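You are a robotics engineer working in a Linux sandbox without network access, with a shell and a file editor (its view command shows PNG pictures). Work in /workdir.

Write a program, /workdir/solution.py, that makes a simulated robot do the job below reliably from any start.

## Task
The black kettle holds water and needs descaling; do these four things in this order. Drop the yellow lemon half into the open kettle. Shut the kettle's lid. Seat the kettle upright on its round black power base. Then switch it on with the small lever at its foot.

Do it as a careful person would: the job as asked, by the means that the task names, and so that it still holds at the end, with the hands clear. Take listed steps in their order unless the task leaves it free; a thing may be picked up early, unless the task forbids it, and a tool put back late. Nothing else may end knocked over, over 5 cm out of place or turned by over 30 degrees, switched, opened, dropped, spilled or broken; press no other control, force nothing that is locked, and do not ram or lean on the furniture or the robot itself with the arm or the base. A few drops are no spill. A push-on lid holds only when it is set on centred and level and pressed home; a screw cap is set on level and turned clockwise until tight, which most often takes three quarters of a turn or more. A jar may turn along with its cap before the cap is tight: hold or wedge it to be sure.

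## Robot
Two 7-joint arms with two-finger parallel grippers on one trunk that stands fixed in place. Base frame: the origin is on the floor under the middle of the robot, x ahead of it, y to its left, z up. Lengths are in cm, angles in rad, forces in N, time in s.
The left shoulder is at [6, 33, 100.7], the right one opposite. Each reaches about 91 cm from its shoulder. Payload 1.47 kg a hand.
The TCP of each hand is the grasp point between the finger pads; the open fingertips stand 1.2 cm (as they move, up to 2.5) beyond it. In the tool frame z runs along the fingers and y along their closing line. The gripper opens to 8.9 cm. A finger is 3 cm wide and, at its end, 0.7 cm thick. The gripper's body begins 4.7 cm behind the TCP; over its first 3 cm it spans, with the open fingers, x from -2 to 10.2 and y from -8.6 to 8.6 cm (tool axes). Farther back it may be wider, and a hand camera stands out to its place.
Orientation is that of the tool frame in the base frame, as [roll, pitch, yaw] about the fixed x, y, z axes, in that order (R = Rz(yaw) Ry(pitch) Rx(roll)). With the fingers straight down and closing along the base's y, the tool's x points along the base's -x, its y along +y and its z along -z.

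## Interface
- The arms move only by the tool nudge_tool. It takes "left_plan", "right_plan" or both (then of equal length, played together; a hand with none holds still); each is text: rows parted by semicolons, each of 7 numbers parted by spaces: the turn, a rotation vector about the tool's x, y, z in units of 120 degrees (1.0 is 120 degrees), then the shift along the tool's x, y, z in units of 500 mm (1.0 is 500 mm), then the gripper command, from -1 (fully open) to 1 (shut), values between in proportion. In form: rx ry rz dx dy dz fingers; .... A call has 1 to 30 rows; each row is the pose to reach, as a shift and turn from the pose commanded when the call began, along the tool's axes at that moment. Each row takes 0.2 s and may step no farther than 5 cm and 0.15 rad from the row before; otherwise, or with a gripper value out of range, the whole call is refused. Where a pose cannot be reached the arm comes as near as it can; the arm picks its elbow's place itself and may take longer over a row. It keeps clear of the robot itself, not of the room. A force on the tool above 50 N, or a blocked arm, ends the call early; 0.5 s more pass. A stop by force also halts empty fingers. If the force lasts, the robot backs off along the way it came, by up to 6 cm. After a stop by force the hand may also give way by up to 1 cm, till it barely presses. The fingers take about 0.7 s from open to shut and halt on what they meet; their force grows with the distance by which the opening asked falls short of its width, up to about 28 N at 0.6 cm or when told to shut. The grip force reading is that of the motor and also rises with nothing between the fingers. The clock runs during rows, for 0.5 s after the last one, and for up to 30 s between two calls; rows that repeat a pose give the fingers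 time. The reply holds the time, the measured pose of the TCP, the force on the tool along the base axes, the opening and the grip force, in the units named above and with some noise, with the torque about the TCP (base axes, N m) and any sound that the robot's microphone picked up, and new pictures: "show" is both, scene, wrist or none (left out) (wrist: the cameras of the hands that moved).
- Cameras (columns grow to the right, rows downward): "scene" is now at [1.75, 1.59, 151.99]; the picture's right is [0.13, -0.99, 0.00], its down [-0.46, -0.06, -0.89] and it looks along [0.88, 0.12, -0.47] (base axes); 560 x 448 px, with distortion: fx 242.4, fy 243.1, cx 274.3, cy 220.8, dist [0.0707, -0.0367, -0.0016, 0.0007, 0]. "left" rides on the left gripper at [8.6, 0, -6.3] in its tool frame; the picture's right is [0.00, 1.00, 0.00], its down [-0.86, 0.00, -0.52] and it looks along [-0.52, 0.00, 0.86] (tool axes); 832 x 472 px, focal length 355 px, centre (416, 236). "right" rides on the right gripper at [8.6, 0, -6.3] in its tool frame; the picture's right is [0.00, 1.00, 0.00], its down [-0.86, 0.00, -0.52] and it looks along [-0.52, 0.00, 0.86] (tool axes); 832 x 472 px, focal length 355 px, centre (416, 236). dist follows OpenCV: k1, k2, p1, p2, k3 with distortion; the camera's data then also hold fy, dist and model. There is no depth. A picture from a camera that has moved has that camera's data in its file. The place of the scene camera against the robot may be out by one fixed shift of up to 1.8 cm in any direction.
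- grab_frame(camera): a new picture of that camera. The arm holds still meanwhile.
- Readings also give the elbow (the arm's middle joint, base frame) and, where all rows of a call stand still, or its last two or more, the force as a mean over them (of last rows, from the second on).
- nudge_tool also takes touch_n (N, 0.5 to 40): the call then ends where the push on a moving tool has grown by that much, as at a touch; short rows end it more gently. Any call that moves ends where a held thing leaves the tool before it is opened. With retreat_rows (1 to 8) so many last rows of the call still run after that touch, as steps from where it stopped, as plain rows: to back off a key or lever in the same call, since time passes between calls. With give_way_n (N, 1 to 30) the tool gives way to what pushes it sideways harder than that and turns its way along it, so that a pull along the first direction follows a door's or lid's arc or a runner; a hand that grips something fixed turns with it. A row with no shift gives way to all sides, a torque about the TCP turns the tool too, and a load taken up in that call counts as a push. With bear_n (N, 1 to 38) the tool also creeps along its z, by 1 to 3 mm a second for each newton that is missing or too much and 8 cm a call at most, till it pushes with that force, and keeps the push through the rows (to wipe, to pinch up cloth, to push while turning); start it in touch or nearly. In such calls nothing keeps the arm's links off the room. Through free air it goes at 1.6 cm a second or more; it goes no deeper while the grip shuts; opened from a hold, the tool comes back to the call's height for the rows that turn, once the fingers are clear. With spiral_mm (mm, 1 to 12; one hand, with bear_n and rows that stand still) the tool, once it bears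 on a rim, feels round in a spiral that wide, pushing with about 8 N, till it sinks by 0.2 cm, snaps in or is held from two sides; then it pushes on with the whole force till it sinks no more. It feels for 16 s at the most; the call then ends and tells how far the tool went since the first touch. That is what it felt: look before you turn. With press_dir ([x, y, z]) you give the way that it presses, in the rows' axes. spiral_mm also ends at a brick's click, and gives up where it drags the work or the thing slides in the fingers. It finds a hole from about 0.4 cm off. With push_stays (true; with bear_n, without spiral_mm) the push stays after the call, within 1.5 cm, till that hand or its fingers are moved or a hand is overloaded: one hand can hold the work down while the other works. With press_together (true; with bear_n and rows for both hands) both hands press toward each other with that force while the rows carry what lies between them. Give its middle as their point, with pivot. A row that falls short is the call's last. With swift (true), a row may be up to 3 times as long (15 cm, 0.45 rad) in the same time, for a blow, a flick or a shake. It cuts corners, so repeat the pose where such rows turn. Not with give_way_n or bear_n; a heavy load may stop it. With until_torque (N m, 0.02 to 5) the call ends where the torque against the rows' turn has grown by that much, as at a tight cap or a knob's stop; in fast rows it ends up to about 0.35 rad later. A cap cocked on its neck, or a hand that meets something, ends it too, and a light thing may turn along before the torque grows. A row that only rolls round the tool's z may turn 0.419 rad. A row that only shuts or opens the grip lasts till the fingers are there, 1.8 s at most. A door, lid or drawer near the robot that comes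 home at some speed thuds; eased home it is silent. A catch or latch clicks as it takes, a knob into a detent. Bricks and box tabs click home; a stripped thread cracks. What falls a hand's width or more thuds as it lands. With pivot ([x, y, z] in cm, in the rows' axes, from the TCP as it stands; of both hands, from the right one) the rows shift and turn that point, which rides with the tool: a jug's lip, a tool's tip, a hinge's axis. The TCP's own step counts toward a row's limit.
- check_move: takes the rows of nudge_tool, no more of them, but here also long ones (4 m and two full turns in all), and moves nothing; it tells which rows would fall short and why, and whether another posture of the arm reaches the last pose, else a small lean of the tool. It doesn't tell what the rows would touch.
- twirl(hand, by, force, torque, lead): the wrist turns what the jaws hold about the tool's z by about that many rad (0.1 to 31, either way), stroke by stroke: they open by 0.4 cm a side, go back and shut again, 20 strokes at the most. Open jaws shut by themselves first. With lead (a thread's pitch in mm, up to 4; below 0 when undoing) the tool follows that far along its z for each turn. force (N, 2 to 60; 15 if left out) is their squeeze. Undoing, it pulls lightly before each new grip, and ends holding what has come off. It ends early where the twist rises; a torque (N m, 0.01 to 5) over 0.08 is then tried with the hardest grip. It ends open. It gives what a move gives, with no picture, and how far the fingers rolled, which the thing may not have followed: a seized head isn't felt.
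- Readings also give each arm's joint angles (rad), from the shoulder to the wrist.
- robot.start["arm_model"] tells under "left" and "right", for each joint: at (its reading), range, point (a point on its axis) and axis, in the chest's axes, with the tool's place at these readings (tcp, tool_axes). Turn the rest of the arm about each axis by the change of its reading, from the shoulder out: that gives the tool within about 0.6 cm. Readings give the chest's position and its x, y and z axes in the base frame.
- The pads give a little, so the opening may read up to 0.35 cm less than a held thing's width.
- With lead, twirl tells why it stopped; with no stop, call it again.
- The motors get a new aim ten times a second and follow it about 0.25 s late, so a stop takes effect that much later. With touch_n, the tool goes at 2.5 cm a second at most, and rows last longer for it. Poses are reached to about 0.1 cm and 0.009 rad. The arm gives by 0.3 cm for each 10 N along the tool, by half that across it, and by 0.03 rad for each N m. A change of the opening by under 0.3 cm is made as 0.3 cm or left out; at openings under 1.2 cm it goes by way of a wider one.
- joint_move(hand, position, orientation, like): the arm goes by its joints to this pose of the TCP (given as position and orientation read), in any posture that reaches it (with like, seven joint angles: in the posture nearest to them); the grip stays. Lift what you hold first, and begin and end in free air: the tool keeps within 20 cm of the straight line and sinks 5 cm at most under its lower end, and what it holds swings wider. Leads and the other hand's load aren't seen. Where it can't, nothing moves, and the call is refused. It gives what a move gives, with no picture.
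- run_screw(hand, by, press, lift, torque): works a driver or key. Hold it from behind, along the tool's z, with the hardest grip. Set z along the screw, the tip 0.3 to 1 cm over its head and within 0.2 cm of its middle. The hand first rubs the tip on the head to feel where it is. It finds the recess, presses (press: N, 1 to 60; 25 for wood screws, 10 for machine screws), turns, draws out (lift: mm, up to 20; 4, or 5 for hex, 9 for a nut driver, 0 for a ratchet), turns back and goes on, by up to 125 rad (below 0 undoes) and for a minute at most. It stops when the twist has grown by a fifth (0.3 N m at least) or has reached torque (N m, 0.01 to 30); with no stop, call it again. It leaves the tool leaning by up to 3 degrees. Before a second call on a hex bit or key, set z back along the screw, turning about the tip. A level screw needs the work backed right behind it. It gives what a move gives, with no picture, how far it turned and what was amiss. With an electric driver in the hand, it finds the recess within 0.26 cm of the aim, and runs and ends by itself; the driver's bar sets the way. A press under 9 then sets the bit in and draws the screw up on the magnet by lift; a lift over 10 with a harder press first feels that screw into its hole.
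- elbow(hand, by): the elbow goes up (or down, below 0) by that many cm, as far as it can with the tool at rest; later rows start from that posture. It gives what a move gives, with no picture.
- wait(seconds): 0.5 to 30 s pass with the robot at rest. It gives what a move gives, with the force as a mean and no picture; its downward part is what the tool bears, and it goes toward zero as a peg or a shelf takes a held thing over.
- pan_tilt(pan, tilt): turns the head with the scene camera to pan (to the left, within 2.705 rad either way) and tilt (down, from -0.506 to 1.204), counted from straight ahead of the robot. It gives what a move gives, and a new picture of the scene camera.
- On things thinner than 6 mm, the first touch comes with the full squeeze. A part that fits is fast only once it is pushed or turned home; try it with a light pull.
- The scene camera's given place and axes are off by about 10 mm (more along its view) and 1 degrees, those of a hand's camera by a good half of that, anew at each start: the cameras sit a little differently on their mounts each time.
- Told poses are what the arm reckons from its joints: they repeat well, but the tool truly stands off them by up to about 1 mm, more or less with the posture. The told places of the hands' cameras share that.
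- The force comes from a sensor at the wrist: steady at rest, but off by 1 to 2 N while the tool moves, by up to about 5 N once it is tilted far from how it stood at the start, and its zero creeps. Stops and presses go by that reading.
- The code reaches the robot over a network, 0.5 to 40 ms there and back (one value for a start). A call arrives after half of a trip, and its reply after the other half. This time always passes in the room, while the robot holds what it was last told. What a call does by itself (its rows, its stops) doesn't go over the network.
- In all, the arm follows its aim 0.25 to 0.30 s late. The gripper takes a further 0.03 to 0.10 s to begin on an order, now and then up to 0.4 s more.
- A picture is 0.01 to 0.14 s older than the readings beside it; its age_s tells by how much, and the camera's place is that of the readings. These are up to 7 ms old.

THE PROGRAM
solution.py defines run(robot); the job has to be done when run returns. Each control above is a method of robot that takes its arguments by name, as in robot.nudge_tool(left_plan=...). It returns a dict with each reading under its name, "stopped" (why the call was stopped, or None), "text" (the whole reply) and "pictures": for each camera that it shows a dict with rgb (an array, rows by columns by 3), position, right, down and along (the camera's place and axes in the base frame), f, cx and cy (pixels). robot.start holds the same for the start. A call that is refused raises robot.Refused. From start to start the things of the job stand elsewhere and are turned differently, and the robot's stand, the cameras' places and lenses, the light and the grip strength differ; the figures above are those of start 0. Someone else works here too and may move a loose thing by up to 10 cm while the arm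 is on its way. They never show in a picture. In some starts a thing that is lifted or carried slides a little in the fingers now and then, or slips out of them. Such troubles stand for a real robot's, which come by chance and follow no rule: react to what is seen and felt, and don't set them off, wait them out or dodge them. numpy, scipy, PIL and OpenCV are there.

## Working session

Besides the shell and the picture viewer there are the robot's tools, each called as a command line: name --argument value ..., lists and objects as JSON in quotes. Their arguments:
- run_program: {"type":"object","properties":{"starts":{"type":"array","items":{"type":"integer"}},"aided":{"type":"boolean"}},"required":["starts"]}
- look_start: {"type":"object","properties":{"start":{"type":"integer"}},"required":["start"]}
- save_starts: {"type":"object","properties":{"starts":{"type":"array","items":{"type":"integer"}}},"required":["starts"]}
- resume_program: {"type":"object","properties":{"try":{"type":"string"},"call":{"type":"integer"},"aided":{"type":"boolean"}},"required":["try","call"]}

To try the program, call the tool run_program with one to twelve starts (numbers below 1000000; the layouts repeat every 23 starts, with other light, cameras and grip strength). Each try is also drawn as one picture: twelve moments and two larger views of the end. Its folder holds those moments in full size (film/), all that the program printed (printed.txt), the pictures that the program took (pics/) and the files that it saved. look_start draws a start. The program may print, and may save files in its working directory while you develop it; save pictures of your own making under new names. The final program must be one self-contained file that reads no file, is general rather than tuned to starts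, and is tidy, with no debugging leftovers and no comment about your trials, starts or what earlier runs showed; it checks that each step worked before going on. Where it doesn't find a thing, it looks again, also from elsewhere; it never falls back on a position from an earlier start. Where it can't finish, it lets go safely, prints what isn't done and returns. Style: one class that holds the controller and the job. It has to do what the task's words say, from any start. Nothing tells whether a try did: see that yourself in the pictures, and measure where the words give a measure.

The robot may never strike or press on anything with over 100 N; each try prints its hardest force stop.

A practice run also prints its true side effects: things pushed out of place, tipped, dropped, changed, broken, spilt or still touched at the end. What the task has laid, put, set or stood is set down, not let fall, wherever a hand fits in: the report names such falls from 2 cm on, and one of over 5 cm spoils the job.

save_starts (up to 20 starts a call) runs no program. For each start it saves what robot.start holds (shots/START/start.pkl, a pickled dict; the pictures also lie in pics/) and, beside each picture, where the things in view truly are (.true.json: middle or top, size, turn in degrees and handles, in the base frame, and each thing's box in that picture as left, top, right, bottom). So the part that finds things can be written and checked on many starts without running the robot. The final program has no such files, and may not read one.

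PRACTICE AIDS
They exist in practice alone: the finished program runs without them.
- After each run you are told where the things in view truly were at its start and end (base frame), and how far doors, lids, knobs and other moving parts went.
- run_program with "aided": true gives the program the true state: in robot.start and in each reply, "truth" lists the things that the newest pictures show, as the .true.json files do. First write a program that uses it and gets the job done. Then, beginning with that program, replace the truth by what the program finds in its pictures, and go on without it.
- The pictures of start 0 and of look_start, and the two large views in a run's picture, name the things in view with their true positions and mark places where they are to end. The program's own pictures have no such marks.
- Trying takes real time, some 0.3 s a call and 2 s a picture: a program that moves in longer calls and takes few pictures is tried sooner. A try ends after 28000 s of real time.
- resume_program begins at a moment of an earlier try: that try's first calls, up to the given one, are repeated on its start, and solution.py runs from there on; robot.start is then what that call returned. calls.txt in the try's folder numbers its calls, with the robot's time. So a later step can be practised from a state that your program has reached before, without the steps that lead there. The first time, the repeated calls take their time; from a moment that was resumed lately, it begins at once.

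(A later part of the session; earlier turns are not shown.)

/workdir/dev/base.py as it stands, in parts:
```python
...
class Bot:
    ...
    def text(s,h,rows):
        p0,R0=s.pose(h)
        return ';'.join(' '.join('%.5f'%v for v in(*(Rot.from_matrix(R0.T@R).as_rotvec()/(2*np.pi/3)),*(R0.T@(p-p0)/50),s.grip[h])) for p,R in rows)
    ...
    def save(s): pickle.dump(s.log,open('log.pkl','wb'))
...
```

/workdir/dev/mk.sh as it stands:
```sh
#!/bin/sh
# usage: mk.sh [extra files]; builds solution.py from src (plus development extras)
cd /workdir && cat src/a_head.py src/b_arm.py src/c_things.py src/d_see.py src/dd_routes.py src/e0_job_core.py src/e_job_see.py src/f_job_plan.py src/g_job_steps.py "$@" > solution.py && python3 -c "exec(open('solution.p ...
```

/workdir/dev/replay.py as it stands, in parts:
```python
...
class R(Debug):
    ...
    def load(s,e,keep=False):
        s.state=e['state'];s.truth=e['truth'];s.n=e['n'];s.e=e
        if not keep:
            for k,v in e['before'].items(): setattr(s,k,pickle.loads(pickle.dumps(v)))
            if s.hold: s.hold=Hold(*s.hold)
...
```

run_program --starts '[317]' --aided true

```text
start 317: the program ran to its end; ended at 75 s after 61 calls; force stops 0; side effects: none; picture: runs/062_start317/film.png
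truly, at the start (base frame, cm): lemon half middle [51.3, 25.2, 93.0], turned -68.0 degrees; kettle middle [85.9, -18.0, 100.8], turned -173.0 degrees; kettle lid middle [83.7, -18.4, 116.6], turned to 81.8 degrees (shut 0.0, open 82.0); kettle base top [88.9, 14.3, 92.7], turned -113.0 degrees; kettle switch middle [82.3, -8.8, 93.2], turned to 0.0 degrees (shut 0.0, open 14.0)
truly, at the end (base frame, cm): kettle middle [85.9, -18.0, 100.8], turned -173.0 degrees; kettle lid middle [83.7, -18.4, 116.6], turned to 81.8 degrees (shut 0.0, open 82.0); kettle base top [88.9, 14.3, 92.7], turned -113.0 degrees; kettle switch middle [82.3, -8.8, 93.2], turned to 0.0 degrees (shut 0.0, open 14.0); sponge middle [59.8, 38.0, 92.6]
truly, parts that move: kettle lid turns from 0 (shut) to 82 (open) degrees: 81.8 at the start, 81.8 to 81.8 on the way, 81.8 at the end; kettle switch turns from 0 (shut) to 14 (open) degrees: 0 at the start, 0 to 0 on the way, 0 at the end; top sink unit drawer slides from 0 (shut) to 475 (open) mm: 0 at the start, 0 to 0 on the way, 0 at the end; second sink unit drawer slides from 0 (shut) to 475 (open) mm: 0 at the start, 0 to 0 on the way, 0 at the end
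```

```bash
cd /workdir && dev/mk.sh; cat runs/062_start317/trace.txt | cut -c1-220
```

```text
1620 solution.py
  0     0 legs left 4 from [ 0.72 -0.1   0.07  1.14  0.01  2.1  -2.36] to [-0.43 -0.58 -0.21  2.24  1.39  1.53 -1.66] astray 50.8
  1     2    jm left [ 0.47 -0.11 -0.05  1.25  0.5   1.99 -2.2 ] -> [ 0.57 -0.11 -0.13  1.25  0.49  1.99 -2.19] [ 34.28   6.79 129.92] astray 0.3
  2     3    jm left [ 0.23 -0.12 -0.16  1.36  0.99  1.87 -2.04] -> [ 0.25 -0.11 -0.17  1.36  0.98  1.87 -2.04] [ 40.64   9.35 135.54] astray 0.1
  3     4    jm left [-0.1  -0.35 -0.18  1.8   1.19  1.7  -1.85] -> [-0.09 -0.35 -0.19  1.8   1.19  1.7  -1.85] [ 44.2   21.21 134.06] astray 0.1
  4     6    jm left [-0.43 -0.58 -0.21  2.24  1.39  1.53 -1.66] -> [-0.46 -0.57 -0.19  2.24  1.4   1.55 -1.66] [ 43.81  33.92 129.91] astray 0.5
  4     6 legs right 4 from [ 0.83 -0.27 -0.11  1.16 -0.04  2.24 -2.44] to [-0.59 -0.58 -0.21  2.24  1.39  1.53 -1.66] astray 47.8
  5     7    jm right [ 0.61 -0.2  -0.07  1.28  0.36  1.97 -2.27] -> [ 0.61 -0.19 -0.07  1.27  0.36  1.97 -2.26] [ 31.55  -7.31 131.1 ] astray 0.1
  6     8    jm right [ 0.39 -0.13 -0.02  1.39  0.76  1.69 -2.09] -> [ 0.43 -0.13 -0.06  1.39  0.75  1.69 -2.09] [ 38.77  -1.76 132.  ] astray 0.1
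  7    10    jm right [-0.1  -0.35 -0.12  1.82  1.07  1.61 -1.88] -> [-0.07 -0.35 -0.13  1.81  1.06  1.6  -1.87] [ 45.52 -20.13 131.07] astray 0.2
  8    12    jm right [-0.59 -0.58 -0.21  2.24  1.39  1.53 -1.66] -> [-0.56 -0.59 -0.23  2.24  1.38  1.51 -1.66] [ 43.12 -40.08 129.85] astray 0.6
 12    13 look  K87/51(0.2 0.3 z-0.0 y1 t0.0/0) B82/36(0.2 0.2) C57[ 47.76 -25.19  90.99  -0.  ] K88(0.1 0.1 z-0.0 y1 t0.0/0) B82(0.1 0.1) C59/56[ 47.73 -25.21  90.99  -0.  ]
 12    13 lid 0.91
>>>>>>>>> Next: drop the lemon into the kettle.
 12    13 == approach take_route right 1.2 [0.76 0.33 0.47 1.   0.36 0.64]
 12    13 legs right 4 from [-0.55 -0.59 -0.23  2.24  1.38  1.51 -1.66] to [-0.35  1.04  1.49  1.48 -0.29  0.88 -0.98] astray 66.1
 13    20    jm right [-0.53 -0.27  0.19  2.05  1.04  1.4  -1.46] -> [-0.48 -0.27  0.15  2.06  1.03  1.39 -1.46] [ 51.98 -27.62 115.47] astray 0.3
 14    22    jm right [-0.5   0.05  0.61  1.87  0.7   1.29 -1.27] -> [-0.29  0.04  0.39  1.87  0.71  1.3  -1.28] [ 53.48 -14.44 105.82] astray 0.4
 15    24    jm right [-0.43  0.54  1.05  1.68  0.2   1.09 -1.13] -> [-0.42  0.54  1.04  1.68  0.21  1.08 -1.13] [52.85  1.35 99.55] astray 0.3
 16    25    jm right [-0.35  1.04  1.49  1.48 -0.29  0.88 -0.98] -> [-0.34  1.02  1.47  1.48 -0.26  0.88 -1.  ] [ 53.93  14.34 107.3 ] astray 0.5
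 19    25 look  K84(-0.2 -0.3 z0.0 y1 t0.0/0) B79(0.3 -0.1) L74T0/0(-0.3 0.0)
 23    29 look  K86(-0.2 -0.4 z0.0 y0 t0.0/0) B71(0.0 -0.3) L68/68T0/0(-0.3 0.2)
 25    35 grip 3.7 5.24 [-0.5, 0.2, 1.5] [0.04, -0.05, -0.07]
 27    39 == approach drop_route right 8.8 [0.53 0.12 0.65 0.95 0.   0.17]
 27    39 legs right 3 from [-0.49  1.02  1.52  1.56 -0.23  0.92 -1.06] to [-0.15  0.52  0.45  1.19 -0.12  0.17 -0.1 ] astray 49.3
 28    40    jm right [-0.38  0.56  1.18  1.56 -0.13  0.81 -0.79] -> [-0.38  0.56  1.17  1.57 -0.11  0.8  -0.8 ] [ 59.3    6.71 108.35] astray 0.3
 29    42    jm right [-0.27  0.1   0.84  1.57 -0.03  0.69 -0.51] -> [-0.3   0.11  0.87  1.57 -0.03  0.69 -0.51] [ 62.14   0.05 123.39] astray 0.1
 30    45    jm right [-0.15  0.52  0.45  1.19 -0.12  0.17 -0.1 ] -> [ 0.45  0.52 -0.4   1.12  0.87  0.29 -0.7 ] [ 83.77 -19.6  129.18] astray 8.9
 30    45 legs right 2 from [ 0.45  0.52 -0.4   1.12  0.87  0.29 -0.7 ] to [-0.15  0.52  0.45  1.19 -0.12  0.17 -0.1 ] astray 8.9
 31    48    jm right [ 0.25  0.15  0.16  1.57  0.35  0.26 -0.44] -> [ 0.26  0.15  0.14  1.57  0.36  0.26 -0.45] [ 70.81  -6.27 128.99] astray 0.1
 32    50    jm right [-0.15  0.52  0.45  1.19 -0.12  0.17 -0.1 ] -> [-0.15  0.52  0.45  1.19 -0.1   0.17 -0.12] [ 83.71 -19.58 129.3 ] astray 0.2
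 35    50 look  K85(-0.2 -0.3 z-0.0 y0 t0.0/0) B83(-0.2 0.1)
 39    53 look  K84(-0.1 -0.2 z-0.0 y0 t0.0/0) B81(-0.1 0.1)
 43    55 look  K83(-0.0 -0.2 z-0.0 y0 t0.0/0) B81(-0.1 0.2)
 44    57 heard: thud
 48    59 look  K81(0.0 0.4 z0.0 y1 t0.0/0) B80(-0.1 0.3)
 48    59 inside True
 50    62 legs left 2 from [-0.46 -0.58 -0.19  2.24  1.4   1.54 -1.66] to [-0.53 -0.58 -0.21  2.24  1.39  1.53 -1.66] astray 4.4
 51    64    jm left [-0.46 -0.08 -0.09  2.25  1.4   1.52 -1.54] -> [-0.45 -0.08 -0.1   2.24  1.4   1.52 -1.54] [ 53.16  34.03 109.23] astray 0.2
 52    66    jm left [-0.53 -0.58 -0.21  2.24  1.39  1.53 -1.66] -> [-0.52 -0.58 -0.22  2.24  1.38  1.52 -1.66] [ 43.44  37.8  129.94] astray 0.2
 52    66 legs right 4 from [-0.14  0.52  0.44  1.18 -0.09  0.18 -0.12] to [-0.49 -0.58 -0.21  2.24  1.39  1.53 -1.66] astray 47.2
 53    68    jm right [-0.23  0.24  0.27  1.44  0.28  0.51 -0.49] -> [-0.22  0.24  0.26  1.44  0.28  0.51 -0.48] [ 77.36 -30.31 124.8 ] astray 0.1
 54    69    jm right [-0.32 -0.04  0.11  1.7   0.65  0.83 -0.86] -> [-0.43 -0.04  0.22  1.7   0.66  0.82 -0.86] [ 66.58 -37.34 122.78] astray 0.2
 55    70    jm right [-0.4  -0.31 -0.05  1.97  1.02  1.18 -1.26] -> [-0.36 -0.32 -0.08  1.98  1.01  1.16 -1.25] [ 54.95 -38.02 123.41] astray 0.4
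 56    71    jm right [-0.49 -0.58 -0.21  2.24  1.39  1.53 -1.66] -> [-0.47 -0.58 -0.22  2.24  1.38  1.52 -1.66] [ 43.73 -36.06 129.84] astray 0.3
 61    74 look  K86(0.1 0.0 z0.0 y1 t0.0/0) B83(0.1 0.1)
 61    74 lid 0.87
>>>>>>>>> Next: shut the lid.
 61    74 end cpu 14
```

```bash
cd /workdir && sed -n 150,250p src/e_job_see.py; cat dev/t_plan.py
```

```text
                       if base is not None and np.linalg.norm(place[:2] - base[:2]) < ON_BASE + 2]
            return [pose for place in places for pose in self.headings(place, views)]
        if name == "lemon" and self.lemon_way:
            return places + [on_rind(place, yaw) for place in places[:2] for yaw in YAWS[::3]]
        return places

    def find(self, name):
        """Updates a thing's pose from the last pictures; tells whether they show it."""
        last, held, fits = self.poses.get(name), name == "kettle" and self.hold, []
        apart = self.apart("kettle", "base")
        if name == "base" and self.hold and apart < 14:
            return False
        fit = partial(self.fit, name, [self.hidden(view, name) for view in self.views])
        if held:
            fits.append(fit(last, pinched(last[:3] - self.tool(self.hold.hand)[0])))
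        elif name == "kettle" and apart < ON_BASE:
            fits.append(fit(last, ADRIFT))
        elif name == "lemon" and last is not None:
            fits.append(fit(last, leeway(last)))
        elif last is not None:
            fits.append(fit(last * [1, 1, 0, 1, 0, 0] + ON_COUNTER, STANDING))
        if not fits or fits[0].support < (SEEN[name] if held else PLAIN):
            fits += [fit(pose, leeway(pose)) for pose in self.guesses(name)]

        def merit(each):
            return each.support + 0.08 * (last is not None and not differ(name, each.pose, last))

        best = max(fits, key=merit, default=None)
        if not best or merit(best) < SEEN[name]:
            return False
        # The outline of a partly hidden base can mislead; its earlier place is the better guess.
        near = last is not None and np.linalg.norm(best.pose[:2] - last[:2]) < 4
        if name == "base" and near and best.support < PLAIN:
            return True
        self.poses[name] = best.pose
        vantage = np.round([view["position"] / 6 for view in self.views]).astype(int).tobytes()
        self.adopt((name, vantage), TELLING[name] * best.trust, TELLING[name] * best.pull)
        return True

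    def apart(self, one, other):
        if one in self.poses and other in self.poses:
            return np.linalg.norm(self.poses[one][:2] - self.poses[other][:2])
        return np.inf

    def lid_standing(self):
        """How well the last pictures show an open lid above the kettle, from 0 to 1."""
        pose, votes = self.poses["kettle"], [np.zeros(5)]
        for view in self.views:
            points, normals = outline(view, self.mounts[view["mount"]], pose, KETTLE_PARTS["open"],
                                      view["robot"])
            high = points[:, 2] > 23.5
            pixels = self.pixels(view, placed(pose, points[high]))
            votes.append(nearest_edges(view["black"], pixels, normals[high], 2)[1])
        return np.concatenate(votes).mean()

    def look(self, *names):
        """Takes a picture with each camera and places the things anew; returns those not seen."""
        self.views = [self.snap(camera) for camera in CAMERAS]
        for hand, view in zip(HANDS, self.views[1:]):
            if self.gap(hand) > OPEN - 0.15 and self.fingers_seen[hand] < 0.62:
                self.calibrate(hand, view)
        if self.hold:
            self.follow_hand()
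        known = set(self.poses)
        wanted = [name for name in SEEN if name in names or name in known - {"counter"}]
        # A thing seen for the first time corrects the cameras' mounts, so all are fitted again.
        for _ in range(2):
            missing = [name for name in wanted if not self.find(name) and name in names]
            if set(self.poses) == known:
                break
        if self.hold:
            self.note_hold(self.hold.hand)
        return missing

    def note_hold(self, hand):
        """Notes how the kettle sits in a hand."""
        (point, axes), kettle = self.tool(hand), self.poses["kettle"]
        self.hold = Hold(hand, (kettle[:3] - point) @ axes, axes.T @ axes_of(kettle))

    def follow_hand(self):
        point, axes = self.tool(self.hold.hand)
        self.poses["kettle"] = pose_of(point + axes @ self.hold.offset, axes @ self.hold.axes)

    def survey(self, *names):
        """Looks with the arms out of the way, from several places if need be; tells what lacks."""
        self.rest = {hand: self.lookout(hand, REST, 1) for hand in HANDS}
        for posture, share, glance in VANTAGES:
            for hand in HANDS:
                self.travel(hand, self.lookout(hand, posture, share))
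                if hand != self.lemon_hand():
                    self.grip(hand, OPEN)
            self.call("pan_tilt", pan=float(bearing(self.focus())) + glance, tilt=0.65)
            missing = self.look(*names)
            if "kettle" in names and "kettle" not in missing:
                self.lid = "open" if self.lid_standing() > 0.35 else "shut"
            names = missing
            if not names:
                break
        return names

    def lemon_shows_inside(self):
import os; os.environ['OMP_NUM_THREADS']='1'
exec(open('/workdir/solution.py').read().split('\nimport pickle, time')[0])
import pickle,sys,time,json,glob
np.set_printoptions(precision=1,suppress=True,linewidth=200)
S=pickle.load(open('/workdir/dev/scenes.pkl','rb'))
class Rb: start={'head pan, tilt':[0,0]}
def new(P):
    t=Descaler(Rb);t.poses={k:v.copy() for k,v in P.items()};t.rest={h:t.lookout(h,REST,1) for h in HANDS};return t
def end(t,p):
    g=t.route(p).path[-1];t.poses['kettle']=np.r_[g[0][0],g[1][0],0,0]
def shift(t):
    hs=[handle_hold,tow_hold]+[rim_hold]*(t.lid=='open'); ps=[t.best_plan(partial(shift_route,h)) for h in hs]; p=min(ps,key=lambda p:p.cost)
    o=' SHIFT(%s now %.1f)'%(' '.join('%.1f'%p.cost for p in ps),awkwardness(t.poses,t.poses['kettle'][:3],t.poses['kettle'][3])); t.shifts+=1
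    if p.cost>=100: return o+' STUCK',False
    k=t.poses['kettle'].copy(); end(t,p); d=t.poses['kettle']-k
    return o+p.hand[0]+'[%.0f %.0f %.0f]'%(d[0],d[1],57.3*d[3]),True
def sim(P):
    t=new(P);o='';stage=0
    while t.shifts<7:
        if stage==0:
            a,b=min([(t.plan(take_route,h),t.plan(drop_route,h)) for h in HANDS],key=lambda p:p[0].cost+p[1].cost);o+=' lemon %s %.1f %.1f'%(a.hand[0],a.cost,b.cost)
            if max(a.cost,b.cost)<100: del t.poses['lemon'];stage=1;continue
        elif stage==1:
            a=t.best_plan(lid_route);b=t.seating_plan();o+=' lid %s %.1f (%.1f)'%(a.hand[0],a.cost,b.cost)
            if max(a.cost,b.cost)<(7 if t.shifts<3 else 100): t.lid='shut';stage=2;continue
        elif stage==2:
            a=t.seating_plan();o+=' seat %s %.1f'%(a.hand[0],a.cost)
            if a.cost<100:
                end(t,a);a=t.best_plan(lever_route);o+=' lever %s %.1f'%(a.hand[0],a.cost)
                return ('OK  ' if a.cost<100 else 'FAIL')+o
        s,ok=shift(t);o+=s
        if not ok: break
    return 'FAIL'+o
def one(s):
    t0=time.time();return f'{s} '+sim(S[s])+' %.0fs'%(time.time()-t0)
if __name__=='__main__':
    from multiprocessing import Pool
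    with Pool(2) as p:
        for o in p.imap(one,list(map(int,sys.argv[1:]))): print(o,flush=True)
```

```bash
cd /workdir && cmp solution.py dev/final_v9.py && cmp solution.py runs/061_start312/solution.py && echo same
```

```text
same
```

run_program --starts '[324,325,326,327,328,329,330,331,332,333,334,335]' --aided false

```text
start 324: the program ran to its end; ended at 210 s after 172 calls; force stops 0; side effects: none; picture: runs/063_start324/film.png
truly, at the start (base frame, cm): lemon half middle [57.4, 25.4, 93.0], turned 171.0 degrees; kettle middle [58.5, 7.2, 100.8], turned -94.0 degrees; kettle lid middle [58.4, 5.1, 116.6], turned to 81.8 degrees (shut 0.0, open 82.0); kettle base top [79.2, -0.8, 92.7], turned 92.0 degrees; kettle switch middle [48.7, 5.6, 93.2], turned to 0.0 degrees (shut 0.0, open 14.0)
truly, at the end (base frame, cm): kettle middle [78.3, -3.9, 102.4], turned -110.0 degrees; kettle lid middle [79.3, -1.3, 112.5], turned to -0.0 degrees (shut 0.0, open 82.0); kettle switch middle [68.5, -2.9, 93.9], turned to 14.0 degrees (shut 0.0, open 14.0); sponge middle [59.8, 43.0, 92.6]
truly, parts that move: kettle lid turns from 0 (shut) to 82 (open) degrees: 81.8 at the start, -0 to 81.8 on the way, -0 at the end; kettle switch turns from 0 (shut) to 14 (open) degrees: 0 at the start, 0 to 14 on the way, 14 at the end; top sink unit drawer slides from 0 (shut) to 475 (open) mm: 0 at the start, 0 to 0 on the way, 0 at the end; second sink unit drawer slides from 0 (shut) to 475 (open) mm: 0 at the start, 0 to 0 on the way, 0 at the end
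Next: drop the lemon into the kettle.
Next: shut the lid.
Next: seat the kettle on its base.
Next: switch the kettle on.
Done.

start 325: the program ran to its end; ended at 280 s after 216 calls; force stops 0; side effects: none; picture: runs/063_start325/film.png
truly, at the start (base frame, cm): lemon half middle [57.0, 22.1, 93.0], turned 32.0 degrees; kettle middle [60.7, 3.6, 100.8], turned 82.0 degrees; kettle lid middle [60.9, 5.7, 116.6], turned to 81.8 degrees (shut 0.0, open 82.0); kettle base top [87.7, 13.5, 92.7], turned 173.0 degrees
truly, at the end (base frame, cm): kettle middle [84.9, 12.2, 102.4], turned -157.0 degrees; kettle lid middle [87.5, 13.2, 112.5], turned to -0.0 degrees (shut 0.0, open 82.0); kettle switch middle [79.1, 20.1, 93.9], turned to 14.0 degrees (shut 0.0, open 14.0); sponge middle [59.8, 38.0, 92.6]
truly, parts that move: kettle lid turns from 0 (shut) to 82 (open) degrees: 81.8 at the start, -0 to 81.9 on the way, -0 at the end; kettle switch turns from 0 (shut) to 14 (open) degrees: 0 at the start, 0 to 14 on the way, 14 at the end; top sink unit drawer slides from 0 (shut) to 475 (open) mm: 0 at the start, 0 to 0 on the way, 0 at the end; second sink unit drawer slides from 0 (shut) to 475 (open) mm: 0 at the start, 0 to 0 on the way, 0 at the end
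Next: drop the lemon into the kettle.
Next: shut the lid.
Next: shut the lid.
Next: seat the kettle on its base.
Next: switch the kettle on.
Done.

start 326: the program ran to its end; ended at 202 s after 161 calls; force stops 0; side effects: none; picture: runs/063_start326/film.png
truly, at the start (base frame, cm): lemon half middle [73.2, 9.8, 93.0], turned 54.0 degrees; kettle middle [64.0, -13.4, 100.8], turned -130.0 degrees; kettle lid middle [62.6, -15.1, 116.6], turned to 81.8 degrees (shut 0.0, open 82.0); kettle base top [94.5, 19.7, 92.7], turned -174.0 degrees; kettle switch middle [55.0, -9.1, 93.2], turned to 0.0 degrees (shut 0.0, open 14.0)
truly, at the end (base frame, cm): kettle middle [92.6, 17.7, 102.4], turned -140.0 degrees; kettle lid middle [94.8, 19.5, 112.5], turned to -0.0 degrees (shut 0.0, open 82.0); kettle switch middle [84.6, 23.4, 93.9], turned to 14.0 degrees (shut 0.0, open 14.0); sponge middle [59.8, 38.0, 92.6]
truly, parts that move: kettle lid turns from 0 (shut) to 82 (open) degrees: 81.8 at the start, -0 to 81.8 on the way, -0 at the end; kettle switch turns from 0 (shut) to 14 (open) degrees: 0 at the start, 0 to 14 on the way, 14 at the end; top sink unit drawer slides from 0 (shut) to 475 (open) mm: 0 at the start, 0 to 0 on the way, 0 at the end; second sink unit drawer slides from 0 (shut) to 475 (open) mm: 0 at the start, 0 to 0 on the way, 0 at the end; third sink unit drawer slides from 0 (shut) to 475 (open) mm: 0 at the start, 0 to 0 on the way, 0 at the end
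Next: drop the lemon into the kettle.
Next: shut the lid.
Next: seat the kettle on its base.
Next: switch the kettle on.
Done.

start 327: the program ran to its end; ended at 188 s after 161 calls; force stops 0; side effects: none; picture: runs/063_start327/film.png
truly, at the start (base frame, cm): lemon half middle [71.3, 42.4, 93.0], turned -127.0 degrees; kettle middle [57.7, -12.1, 100.8], turned 89.0 degrees; kettle lid middle [57.7, -9.9, 116.6], turned to 81.8 degrees (shut 0.0, open 82.0); kettle base top [84.7, 0.9, 92.7], turned -101.0 degrees; kettle switch middle [67.4, -9.9, 93.2], turned to 0.0 degrees (shut 0.0, open 14.0)
truly, at the end (base frame, cm): kettle middle [82.4, 2.7, 102.4], turned 149.0 degrees; kettle lid middle [84.8, 1.3, 112.5], turned to -0.0 degrees (shut 0.0, open 82.0); kettle switch middle [85.2, 12.2, 93.8], turned to 14.0 degrees (shut 0.0, open 14.0); sponge middle [59.8, 38.0, 92.6]
truly, parts that move: kettle lid turns from 0 (shut) to 82 (open) degrees: 81.8 at the start, -0 to 81.8 on the way, -0 at the end; kettle switch turns from 0 (shut) to 14 (open) degrees: 0 at the start, 0 to 14 on the way, 14 at the end; top sink unit drawer slides from 0 (shut) to 475 (open) mm: 0 at the start, 0 to 0 on the way, 0 at the end; second sink unit drawer slides from 0 (shut) to 475 (open) mm: 0 at the start, 0 to 0 on the way, 0 at the end
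Next: drop the lemon into the kettle.
Next: shut the lid.
Next: seat the kettle on its base.
Next: switch the kettle on.
Done.

start 328: the program ran to its end; ended at 196 s after 157 calls; force stops 0; side effects: none; picture: runs/063_start328/film.png
truly, at the start (base frame, cm): lemon half middle [58.8, 35.2, 93.0], turned 110.0 degrees; kettle middle [52.8, 8.5, 100.8], turned -5.0 degrees; kettle lid middle [55.0, 8.4, 116.6], turned to 81.8 degrees (shut 0.0, open 82.0); kettle base top [73.3, -16.6, 92.7], turned 98.0 degrees; kettle switch middle [54.3, -1.3, 93.2], turned to 0.0 degrees (shut 0.0, open 14.0)
truly, at the end (base frame, cm): kettle middle [72.4, -19.8, 102.4], turned -111.0 degrees; kettle lid middle [73.4, -17.2, 112.5], turned to -0.0 degrees (shut 0.0, open 82.0); kettle switch middle [62.6, -18.6, 93.9], turned to 14.0 degrees (shut 0.0, open 14.0); kettle base plug middle [80.2, -24.0, 108.0], turned -135.0 degrees; kettle base cord middle [73.2, -29.4, 97.5]
truly, parts that move: kettle lid turns from 0 (shut) to 82 (open) degrees: 81.8 at the start, -0 to 81.8 on the way, -0 at the end; kettle switch turns from 0 (shut) to 14 (open) degrees: 0 at the start, 0 to 14 on the way, 14 at the end; top sink unit drawer slides from 0 (shut) to 475 (open) mm: 0 at the start, 0 to 0 on the way, 0 at the end; second sink unit drawer slides from 0 (shut) to 475 (open) mm: 0 at the start, 0 to 0 on the way, 0 at the end
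Next: drop the lemon into the kettle.
Next: shut the lid.
Next: seat the kettle on its base.
Next: switch the kettle on.
Done.

start 329: the program ran to its end; ended at 250 s after 191 calls; force stops 0; side effects: none; picture: runs/063_start329/film.png
truly, at the start (base frame, cm): lemon half middle [79.1, 23.7, 93.0], turned 87.0 degrees; kettle middle [80.9, -17.7, 100.8], turned 8.0 degrees; kettle lid middle [83.0, -17.3, 116.6], turned to 81.8 degrees (shut 0.0, open 82.0); kettle base top [70.1, 5.5, 92.7], turned 166.0 degrees; kettle switch middle [84.6, -26.9, 93.2], turned to 0.0 degrees (shut 0.0, open 14.0)
truly, at the end (base frame, cm): kettle middle [68.4, 8.4, 102.4], turned 120.0 degrees; kettle lid middle [69.7, 5.9, 112.5], turned to -0.0 degrees (shut 0.0, open 82.0); kettle switch middle [75.5, 15.2, 93.9], turned to 14.0 degrees (shut 0.0, open 14.0); sponge middle [59.8, 38.0, 92.6]
truly, parts that move: kettle lid turns from 0 (shut) to 82 (open) degrees: 81.8 at the start, -0 to 81.9 on the way, -0 at the end; kettle switch turns from 0 (shut) to 14 (open) degrees: 0 at the start, 0 to 14 on the way, 14 at the end; top sink unit drawer slides from 0 (shut) to 475 (open) mm: 0 at the start, 0 to 0 on the way, 0 at the end; second sink unit drawer slides from 0 (shut) to 475 (open) mm: 0 at the start, 0 to 0 on the way, 0 at the end
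Next: drop the lemon into the kettle.
Next: shut the lid.
Next: shut the lid.
Next: seat the kettle on its base.
Next: switch the kettle on.
Done.

start 330: the program ran to its end; ended at 184 s after 160 calls; force stops 0; side effects: none; picture: runs/063_start330/film.png
truly, at the start (base frame, cm): lemon half middle [69.3, 29.3, 93.0], turned -55.0 degrees; kettle middle [60.4, -1.6, 100.8], turned -90.0 degrees; kettle lid middle [60.4, -3.7, 116.6], turned to 81.8 degrees (shut 0.0, open 82.0); kettle base top [89.6, -16.5, 92.7], turned -53.0 degrees; kettle switch middle [50.7, -4.0, 93.2], turned to 0.0 degrees (shut 0.0, open 14.0)
truly, at the end (base frame, cm): kettle middle [88.5, -19.5, 102.4], turned -111.0 degrees; kettle lid middle [89.5, -16.9, 112.5], turned to -0.0 degrees (shut 0.0, open 82.0); kettle switch middle [78.7, -18.3, 93.9], turned to 14.0 degrees (shut 0.0, open 14.0); sponge middle [59.8, 33.0, 92.6]
truly, parts that move: kettle lid turns from 0 (shut) to 82 (open) degrees: 81.8 at the start, -0 to 81.8 on the way, -0 at the end; kettle switch turns from 0 (shut) to 14 (open) degrees: 0 at the start, 0 to 14 on the way, 14 at the end; top sink unit drawer slides from 0 (shut) to 475 (open) mm: 0 at the start, 0 to 0 on the way, 0 at the end; second sink unit drawer slides from 0 (shut) to 475 (open) mm: 0 at the start, 0 to 0 on the way, 0 at the end
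Next: drop the lemon into the kettle.
Next: shut the lid.
Next: seat the kettle on its base.
Next: switch the kettle on.
Done.

start 331: the program ran to its end; ended at 194 s after 162 calls; force stops 0; side effects: none; picture: runs/063_start331/film.png
truly, at the start (base frame, cm): lemon half middle [56.9, 17.2, 93.0], turned -55.0 degrees; kettle middle [78.9, -19.3, 100.8], turned -66.0 degrees; kettle lid middle [79.8, -21.2, 116.6], turned to 81.8 degrees (shut 0.0, open 82.0); kettle base top [86.2, 9.0, 92.7], turned 176.0 degrees; kettle switch middle [71.0, -25.4, 93.2], turned to 0.0 degrees (shut 0.0, open 14.0)
truly, at the end (base frame, cm): kettle middle [85.6, 6.0, 102.4], turned -101.0 degrees; kettle lid middle [86.2, 8.8, 112.5], turned to -0.0 degrees (shut 0.0, open 82.0); kettle switch middle [75.8, 5.5, 93.9], turned to 14.0 degrees (shut 0.0, open 14.0); sponge middle [64.8, 33.0, 92.6]
truly, parts that move: kettle lid turns from 0 (shut) to 82 (open) degrees: 81.8 at the start, -0 to 81.8 on the way, -0 at the end; kettle switch turns from 0 (shut) to 14 (open) degrees: 0 at the start, 0 to 14 on the way, 14 at the end; top sink unit drawer slides from 0 (shut) to 475 (open) mm: 0 at the start, 0 to 0 on the way, 0 at the end; second sink unit drawer slides from 0 (shut) to 475 (open) mm: 0 at the start, 0 to 0 on the way, 0 at the end
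Next: drop the lemon into the kettle.
Next: shut the lid.
Next: seat the kettle on its base.
Next: switch the kettle on.
Done.

start 332: the program ran to its end; ended at 344 s after 291 calls; force stops 0; side effects: none; picture: runs/063_start332/film.png
truly, at the start (base frame, cm): lemon half middle [93.7, 21.4, 93.0], turned -3.0 degrees; kettle middle [64.5, 8.5, 100.8], turned -137.0 degrees; kettle lid middle [63.0, 7.0, 116.6], turned to 81.8 degrees (shut 0.0, open 82.0); kettle base top [90.2, -20.8, 92.7], turned 60.0 degrees; kettle switch middle [56.2, 13.9, 93.2], turned to 0.0 degrees (shut 0.0, open 14.0)
truly, at the end (base frame, cm): kettle middle [88.6, -23.2, 102.4], turned -117.0 degrees; kettle lid middle [89.9, -20.7, 112.5], turned to -0.0 degrees (shut 0.0, open 82.0); kettle switch middle [79.0, -21.0, 93.9], turned to 14.0 degrees (shut 0.0, open 14.0)
truly, parts that move: kettle lid turns from 0 (shut) to 82 (open) degrees: 81.8 at the start, -0 to 82 on the way, -0 at the end; kettle switch turns from 0 (shut) to 14 (open) degrees: 0 at the start, 0 to 14 on the way, 14 at the end; top sink unit drawer slides from 0 (shut) to 475 (open) mm: 0 at the start, 0 to 0 on the way, 0 at the end; second sink unit drawer slides from 0 (shut) to 475 (open) mm: 0 at the start, 0 to 0 on the way, 0 at the end
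Next: drop the lemon into the kettle.
Next: drop the lemon into the kettle.
Next: shut the lid.
Next: seat the kettle on its base.
Next: seat the kettle on its base.
Next: switch the kettle on.
Done.

start 333: the program ran to its end; ended at 203 s after 165 calls; force stops 0; side effects: none; picture: runs/063_start333/film.png
truly, at the start (base frame, cm): lemon half middle [69.4, 8.3, 93.0], turned 90.0 degrees; kettle middle [59.3, -10.3, 100.8], turned 96.0 degrees; kettle lid middle [59.0, -8.1, 116.6], turned to 81.8 degrees (shut 0.0, open 82.0); kettle switch middle [68.6, -6.9, 93.2], turned to 0.0 degrees (shut 0.0, open 14.0)
truly, at the end (base frame, cm): kettle middle [78.2, -11.3, 102.4], turned 154.0 degrees; kettle lid middle [80.7, -12.6, 112.5], turned to -0.0 degrees (shut 0.0, open 82.0); kettle switch middle [80.2, -1.7, 93.9], turned to 14.0 degrees (shut 0.0, open 14.0); sponge middle [64.8, 38.0, 92.6]
truly, parts that move: kettle lid turns from 0 (shut) to 82 (open) degrees: 81.8 at the start, -0 to 81.8 on the way, -0 at the end; kettle switch turns from 0 (shut) to 14 (open) degrees: 0 at the start, 0 to 14 on the way, 14 at the end; top sink unit drawer slides from 0 (shut) to 475 (open) mm: 0 at the start, 0 to 0 on the way, 0 at the end; second sink unit drawer slides from 0 (shut) to 475 (open) mm: 0 at the start, 0 to 0 on the way, 0 at the end
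Next: drop the lemon into the kettle.
Next: shut the lid.
Next: seat the kettle on its base.
Next: switch the kettle on.
Done.

start 334: the program ran to its end; ended at 215 s after 186 calls; force stops 0; side effects: none; picture: runs/063_start334/film.png
truly, at the start (base frame, cm): lemon half middle [63.3, 26.9, 93.0], turned 150.0 degrees; kettle middle [65.2, 4.6, 100.8], turned -136.0 degrees; kettle lid middle [63.6, 3.0, 116.6], turned to 81.8 degrees (shut 0.0, open 82.0); kettle base top [93.7, 20.4, 92.7], turned 30.0 degrees; kettle switch middle [56.7, 9.8, 93.2], turned to 0.0 degrees (shut 0.0, open 14.0)
truly, at the end (base frame, cm): kettle middle [91.8, 18.4, 102.4], turned -137.0 degrees; kettle lid middle [93.9, 20.2, 112.5], turned to -0.0 degrees (shut 0.0, open 82.0); kettle switch middle [83.6, 23.8, 93.9], turned to 14.0 degrees (shut 0.0, open 14.0); sponge middle [64.8, 43.0, 92.6]
truly, parts that move: kettle lid turns from 0 (shut) to 82 (open) degrees: 81.8 at the start, -0 to 81.8 on the way, -0 at the end; kettle switch turns from 0 (shut) to 14 (open) degrees: 0 at the start, 0 to 14 on the way, 14 at the end; top sink unit drawer slides from 0 (shut) to 475 (open) mm: 0 at the start, 0 to 0 on the way, 0 at the end; second sink unit drawer slides from 0 (shut) to 475 (open) mm: 0 at the start, 0 to 0 on the way, 0 at the end
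Next: drop the lemon into the kettle.
Next: drop the lemon into the kettle.
Next: shut the lid.
Next: seat the kettle on its base.
Next: switch the kettle on.
Done.

start 335: the program ran to its end; ended at 184 s after 158 calls; force stops 0; side effects: none; picture: runs/063_start335/film.png
truly, at the start (base frame, cm): lemon half middle [62.6, 6.0, 93.0], turned -131.0 degrees; kettle middle [65.3, -15.7, 100.8], turned -89.0 degrees; kettle lid middle [65.4, -17.9, 116.6], turned to 81.8 degrees (shut 0.0, open 82.0); kettle base top [91.5, -8.2, 92.7], turned 64.0 degrees; kettle switch middle [55.7, -18.4, 93.2], turned to 0.0 degrees (shut 0.0, open 14.0)
truly, at the end (base frame, cm): kettle middle [90.0, -10.9, 102.4], turned -117.0 degrees; kettle lid middle [91.4, -8.4, 112.5], turned to -0.0 degrees (shut 0.0, open 82.0); kettle switch middle [80.5, -8.6, 93.9], turned to 14.0 degrees (shut 0.0, open 14.0); sponge middle [59.8, 38.0, 92.6]
truly, parts that move: kettle lid turns from 0 (shut) to 82 (open) degrees: 81.8 at the start, -0 to 81.8 on the way, -0 at the end; kettle switch turns from 0 (shut) to 14 (open) degrees: 0 at the start, 0 to 14 on the way, 14 at the end; top sink unit drawer slides from 0 (shut) to 475 (open) mm: 0 at the start, 0 to 0 on the way, 0 at the end; second sink unit drawer slides from 0 (shut) to 475 (open) mm: 0 at the start, 0 to 0 on the way, 0 at the end
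Next: drop the lemon into the kettle.
Next: shut the lid.
Next: seat the kettle on its base.
Next: switch the kettle on.
Done.
```

```bash
cd /workdir && cat > dev/q50.py <<'EOF'
import glob, re, json, numpy as np, sys
from PIL import Image, ImageDraw
runs = sorted(glob.glob('runs/061_*') + glob.glob('runs/063_*'))
W = Image.new('RGB', (4*400, 6*227))
for k, d in enumerate(runs):
    calls = [l.split()[3] for l in open(d+'/calls.txt') if len(l.split()) > 3]
    pics = sorted(p for p in glob.glob(d+'/pics/*.png') if '/000_' not in p)
    w = calls.index('wait'); n = sum(c in ('grab_frame', 'pan_tilt') for c in calls[:w])
    three = pics[n:n+3]
    hand = min(three[1:], key=lambda p: json.load(open(p[:-4]+'.json'))['along'][2])
    im = np.array(Image.open(hand).convert('RGB'))/255.
    im = Image.fromarray((255*im**0.45).astype('uint8')).resize((400, 227), Image.LANCZOS)
    ImageDraw.Draw(im).text((3, 3), d[-3:]+' waits %d' % calls.count('wait'), fill=(0, 255, 0))
    W.paste(im, (k % 4*400, k//4*227))
W.save('/tmp/drop.png')
EOF
python dev/q50.py
```

```text
(no output)
```

View /tmp/drop.png

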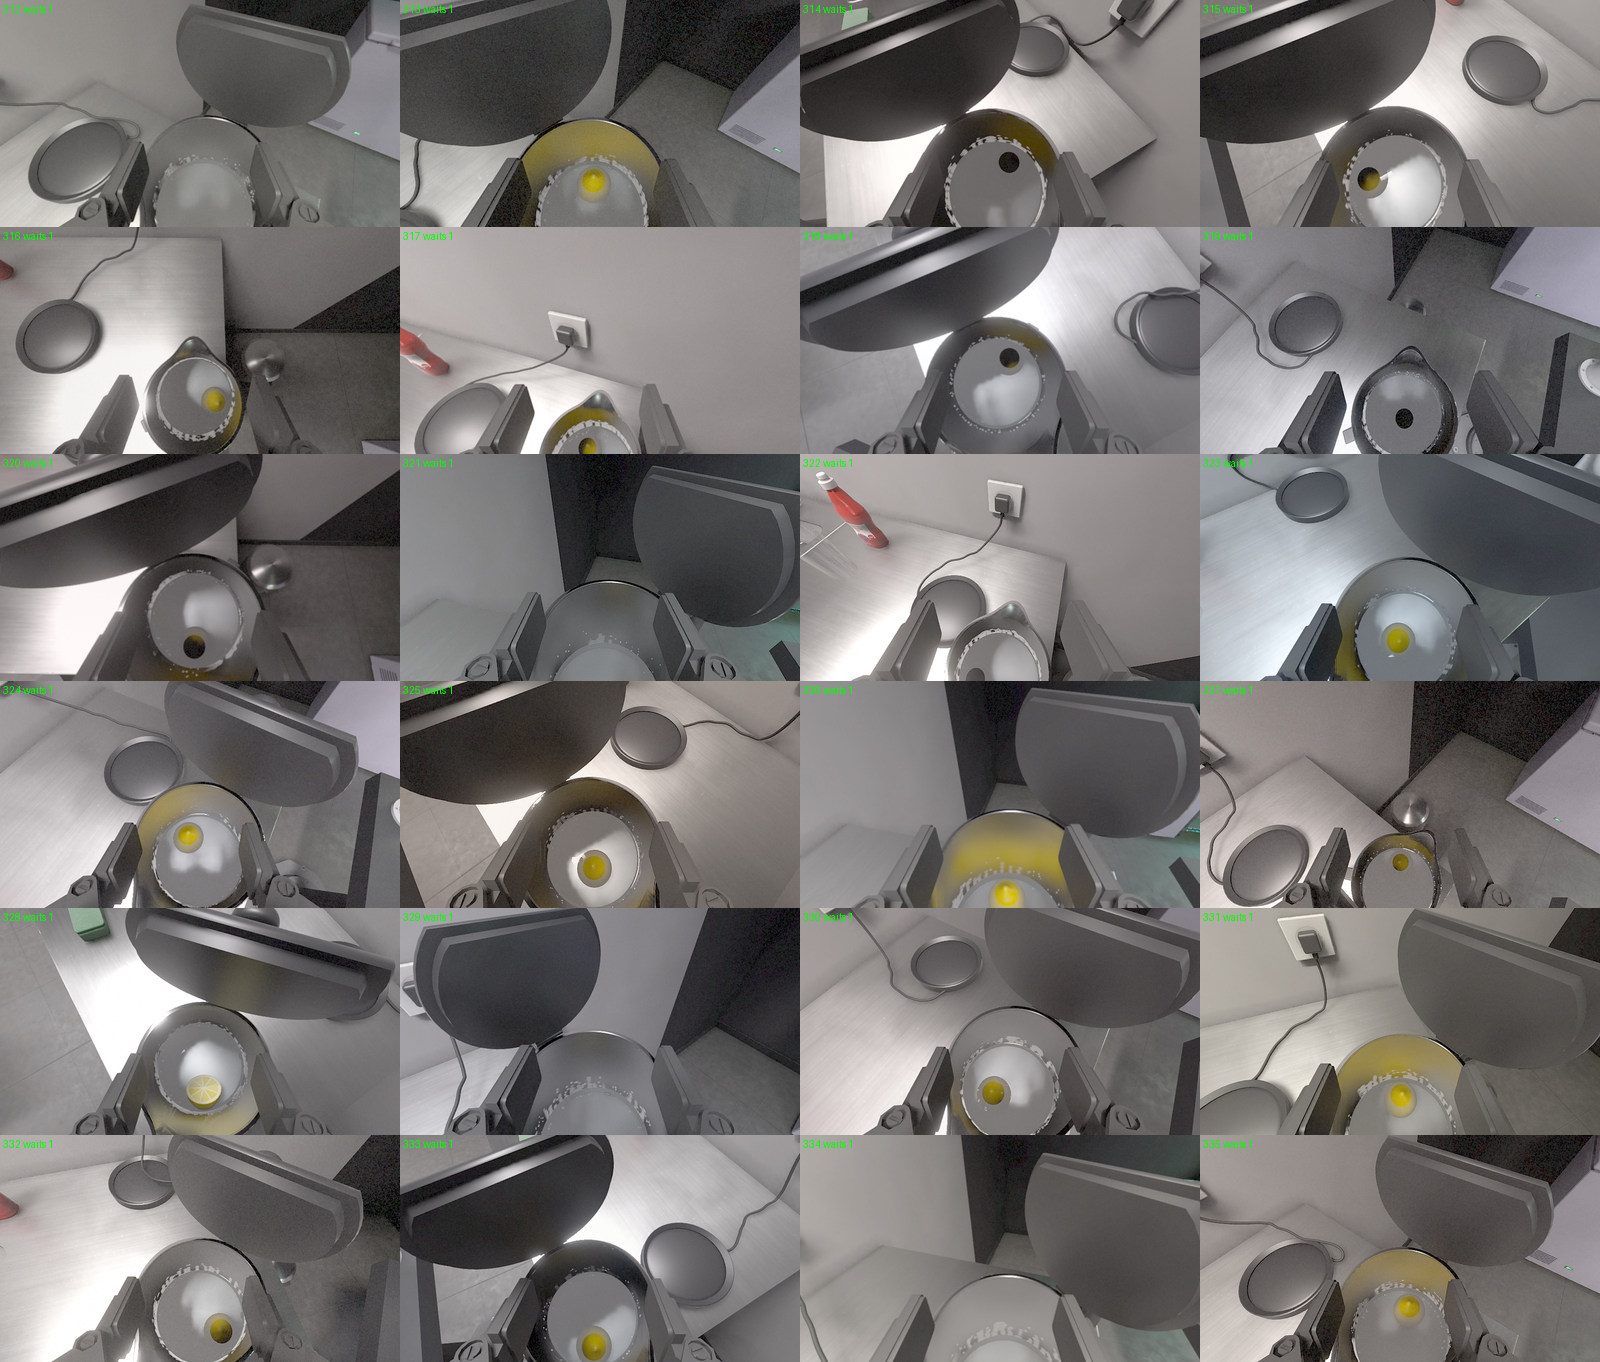

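```bash
cd /workdir && cat > dev/q51.py <<'EOF'
import glob, re, json, numpy as np, sys
from PIL import Image, ImageDraw
W = Image.new('RGB', (4*416, 4*300))
for k, s in enumerate((312, 321, 329, 334)):
    d = glob.glob('runs/06[13]_start%d' % s)[0]
    calls = [l.split()[3] for l in open(d+'/calls.txt') if len(l.split()) > 3]
    pics = sorted(p for p in glob.glob(d+'/pics/*.png') if '/000_' not in p)
    w = calls.index('wait'); n = sum(c in ('grab_frame', 'pan_tilt') for c in calls[:w])
    h = min((1, 2), key=lambda i: json.load(open(pics[n+i][:-4]+'.json'))['along'][2])
    for j, p in enumerate([pics[n-3+h], pics[n+h], pics[n], pics[n+4]]):
        im = np.array(Image.open(p).convert('RGB'))/255.
        im = Image.fromarray((255*im**0.55).astype('uint8'))
        im = im.resize((416, 236), Image.LANCZOS) if j < 2 else im.crop((110, 70, 450, 315)).resize((416, 300), Image.LANCZOS)
        ImageDraw.Draw(im).text((3, 3), '%d %s' % (s, p.split('/')[-1]), fill=(0, 255, 0))
        W.paste(im, (j*416, k*300))
W.save('/tmp/drop2.png')
EOF
python dev/q51.py
```

```text
(no output)
```

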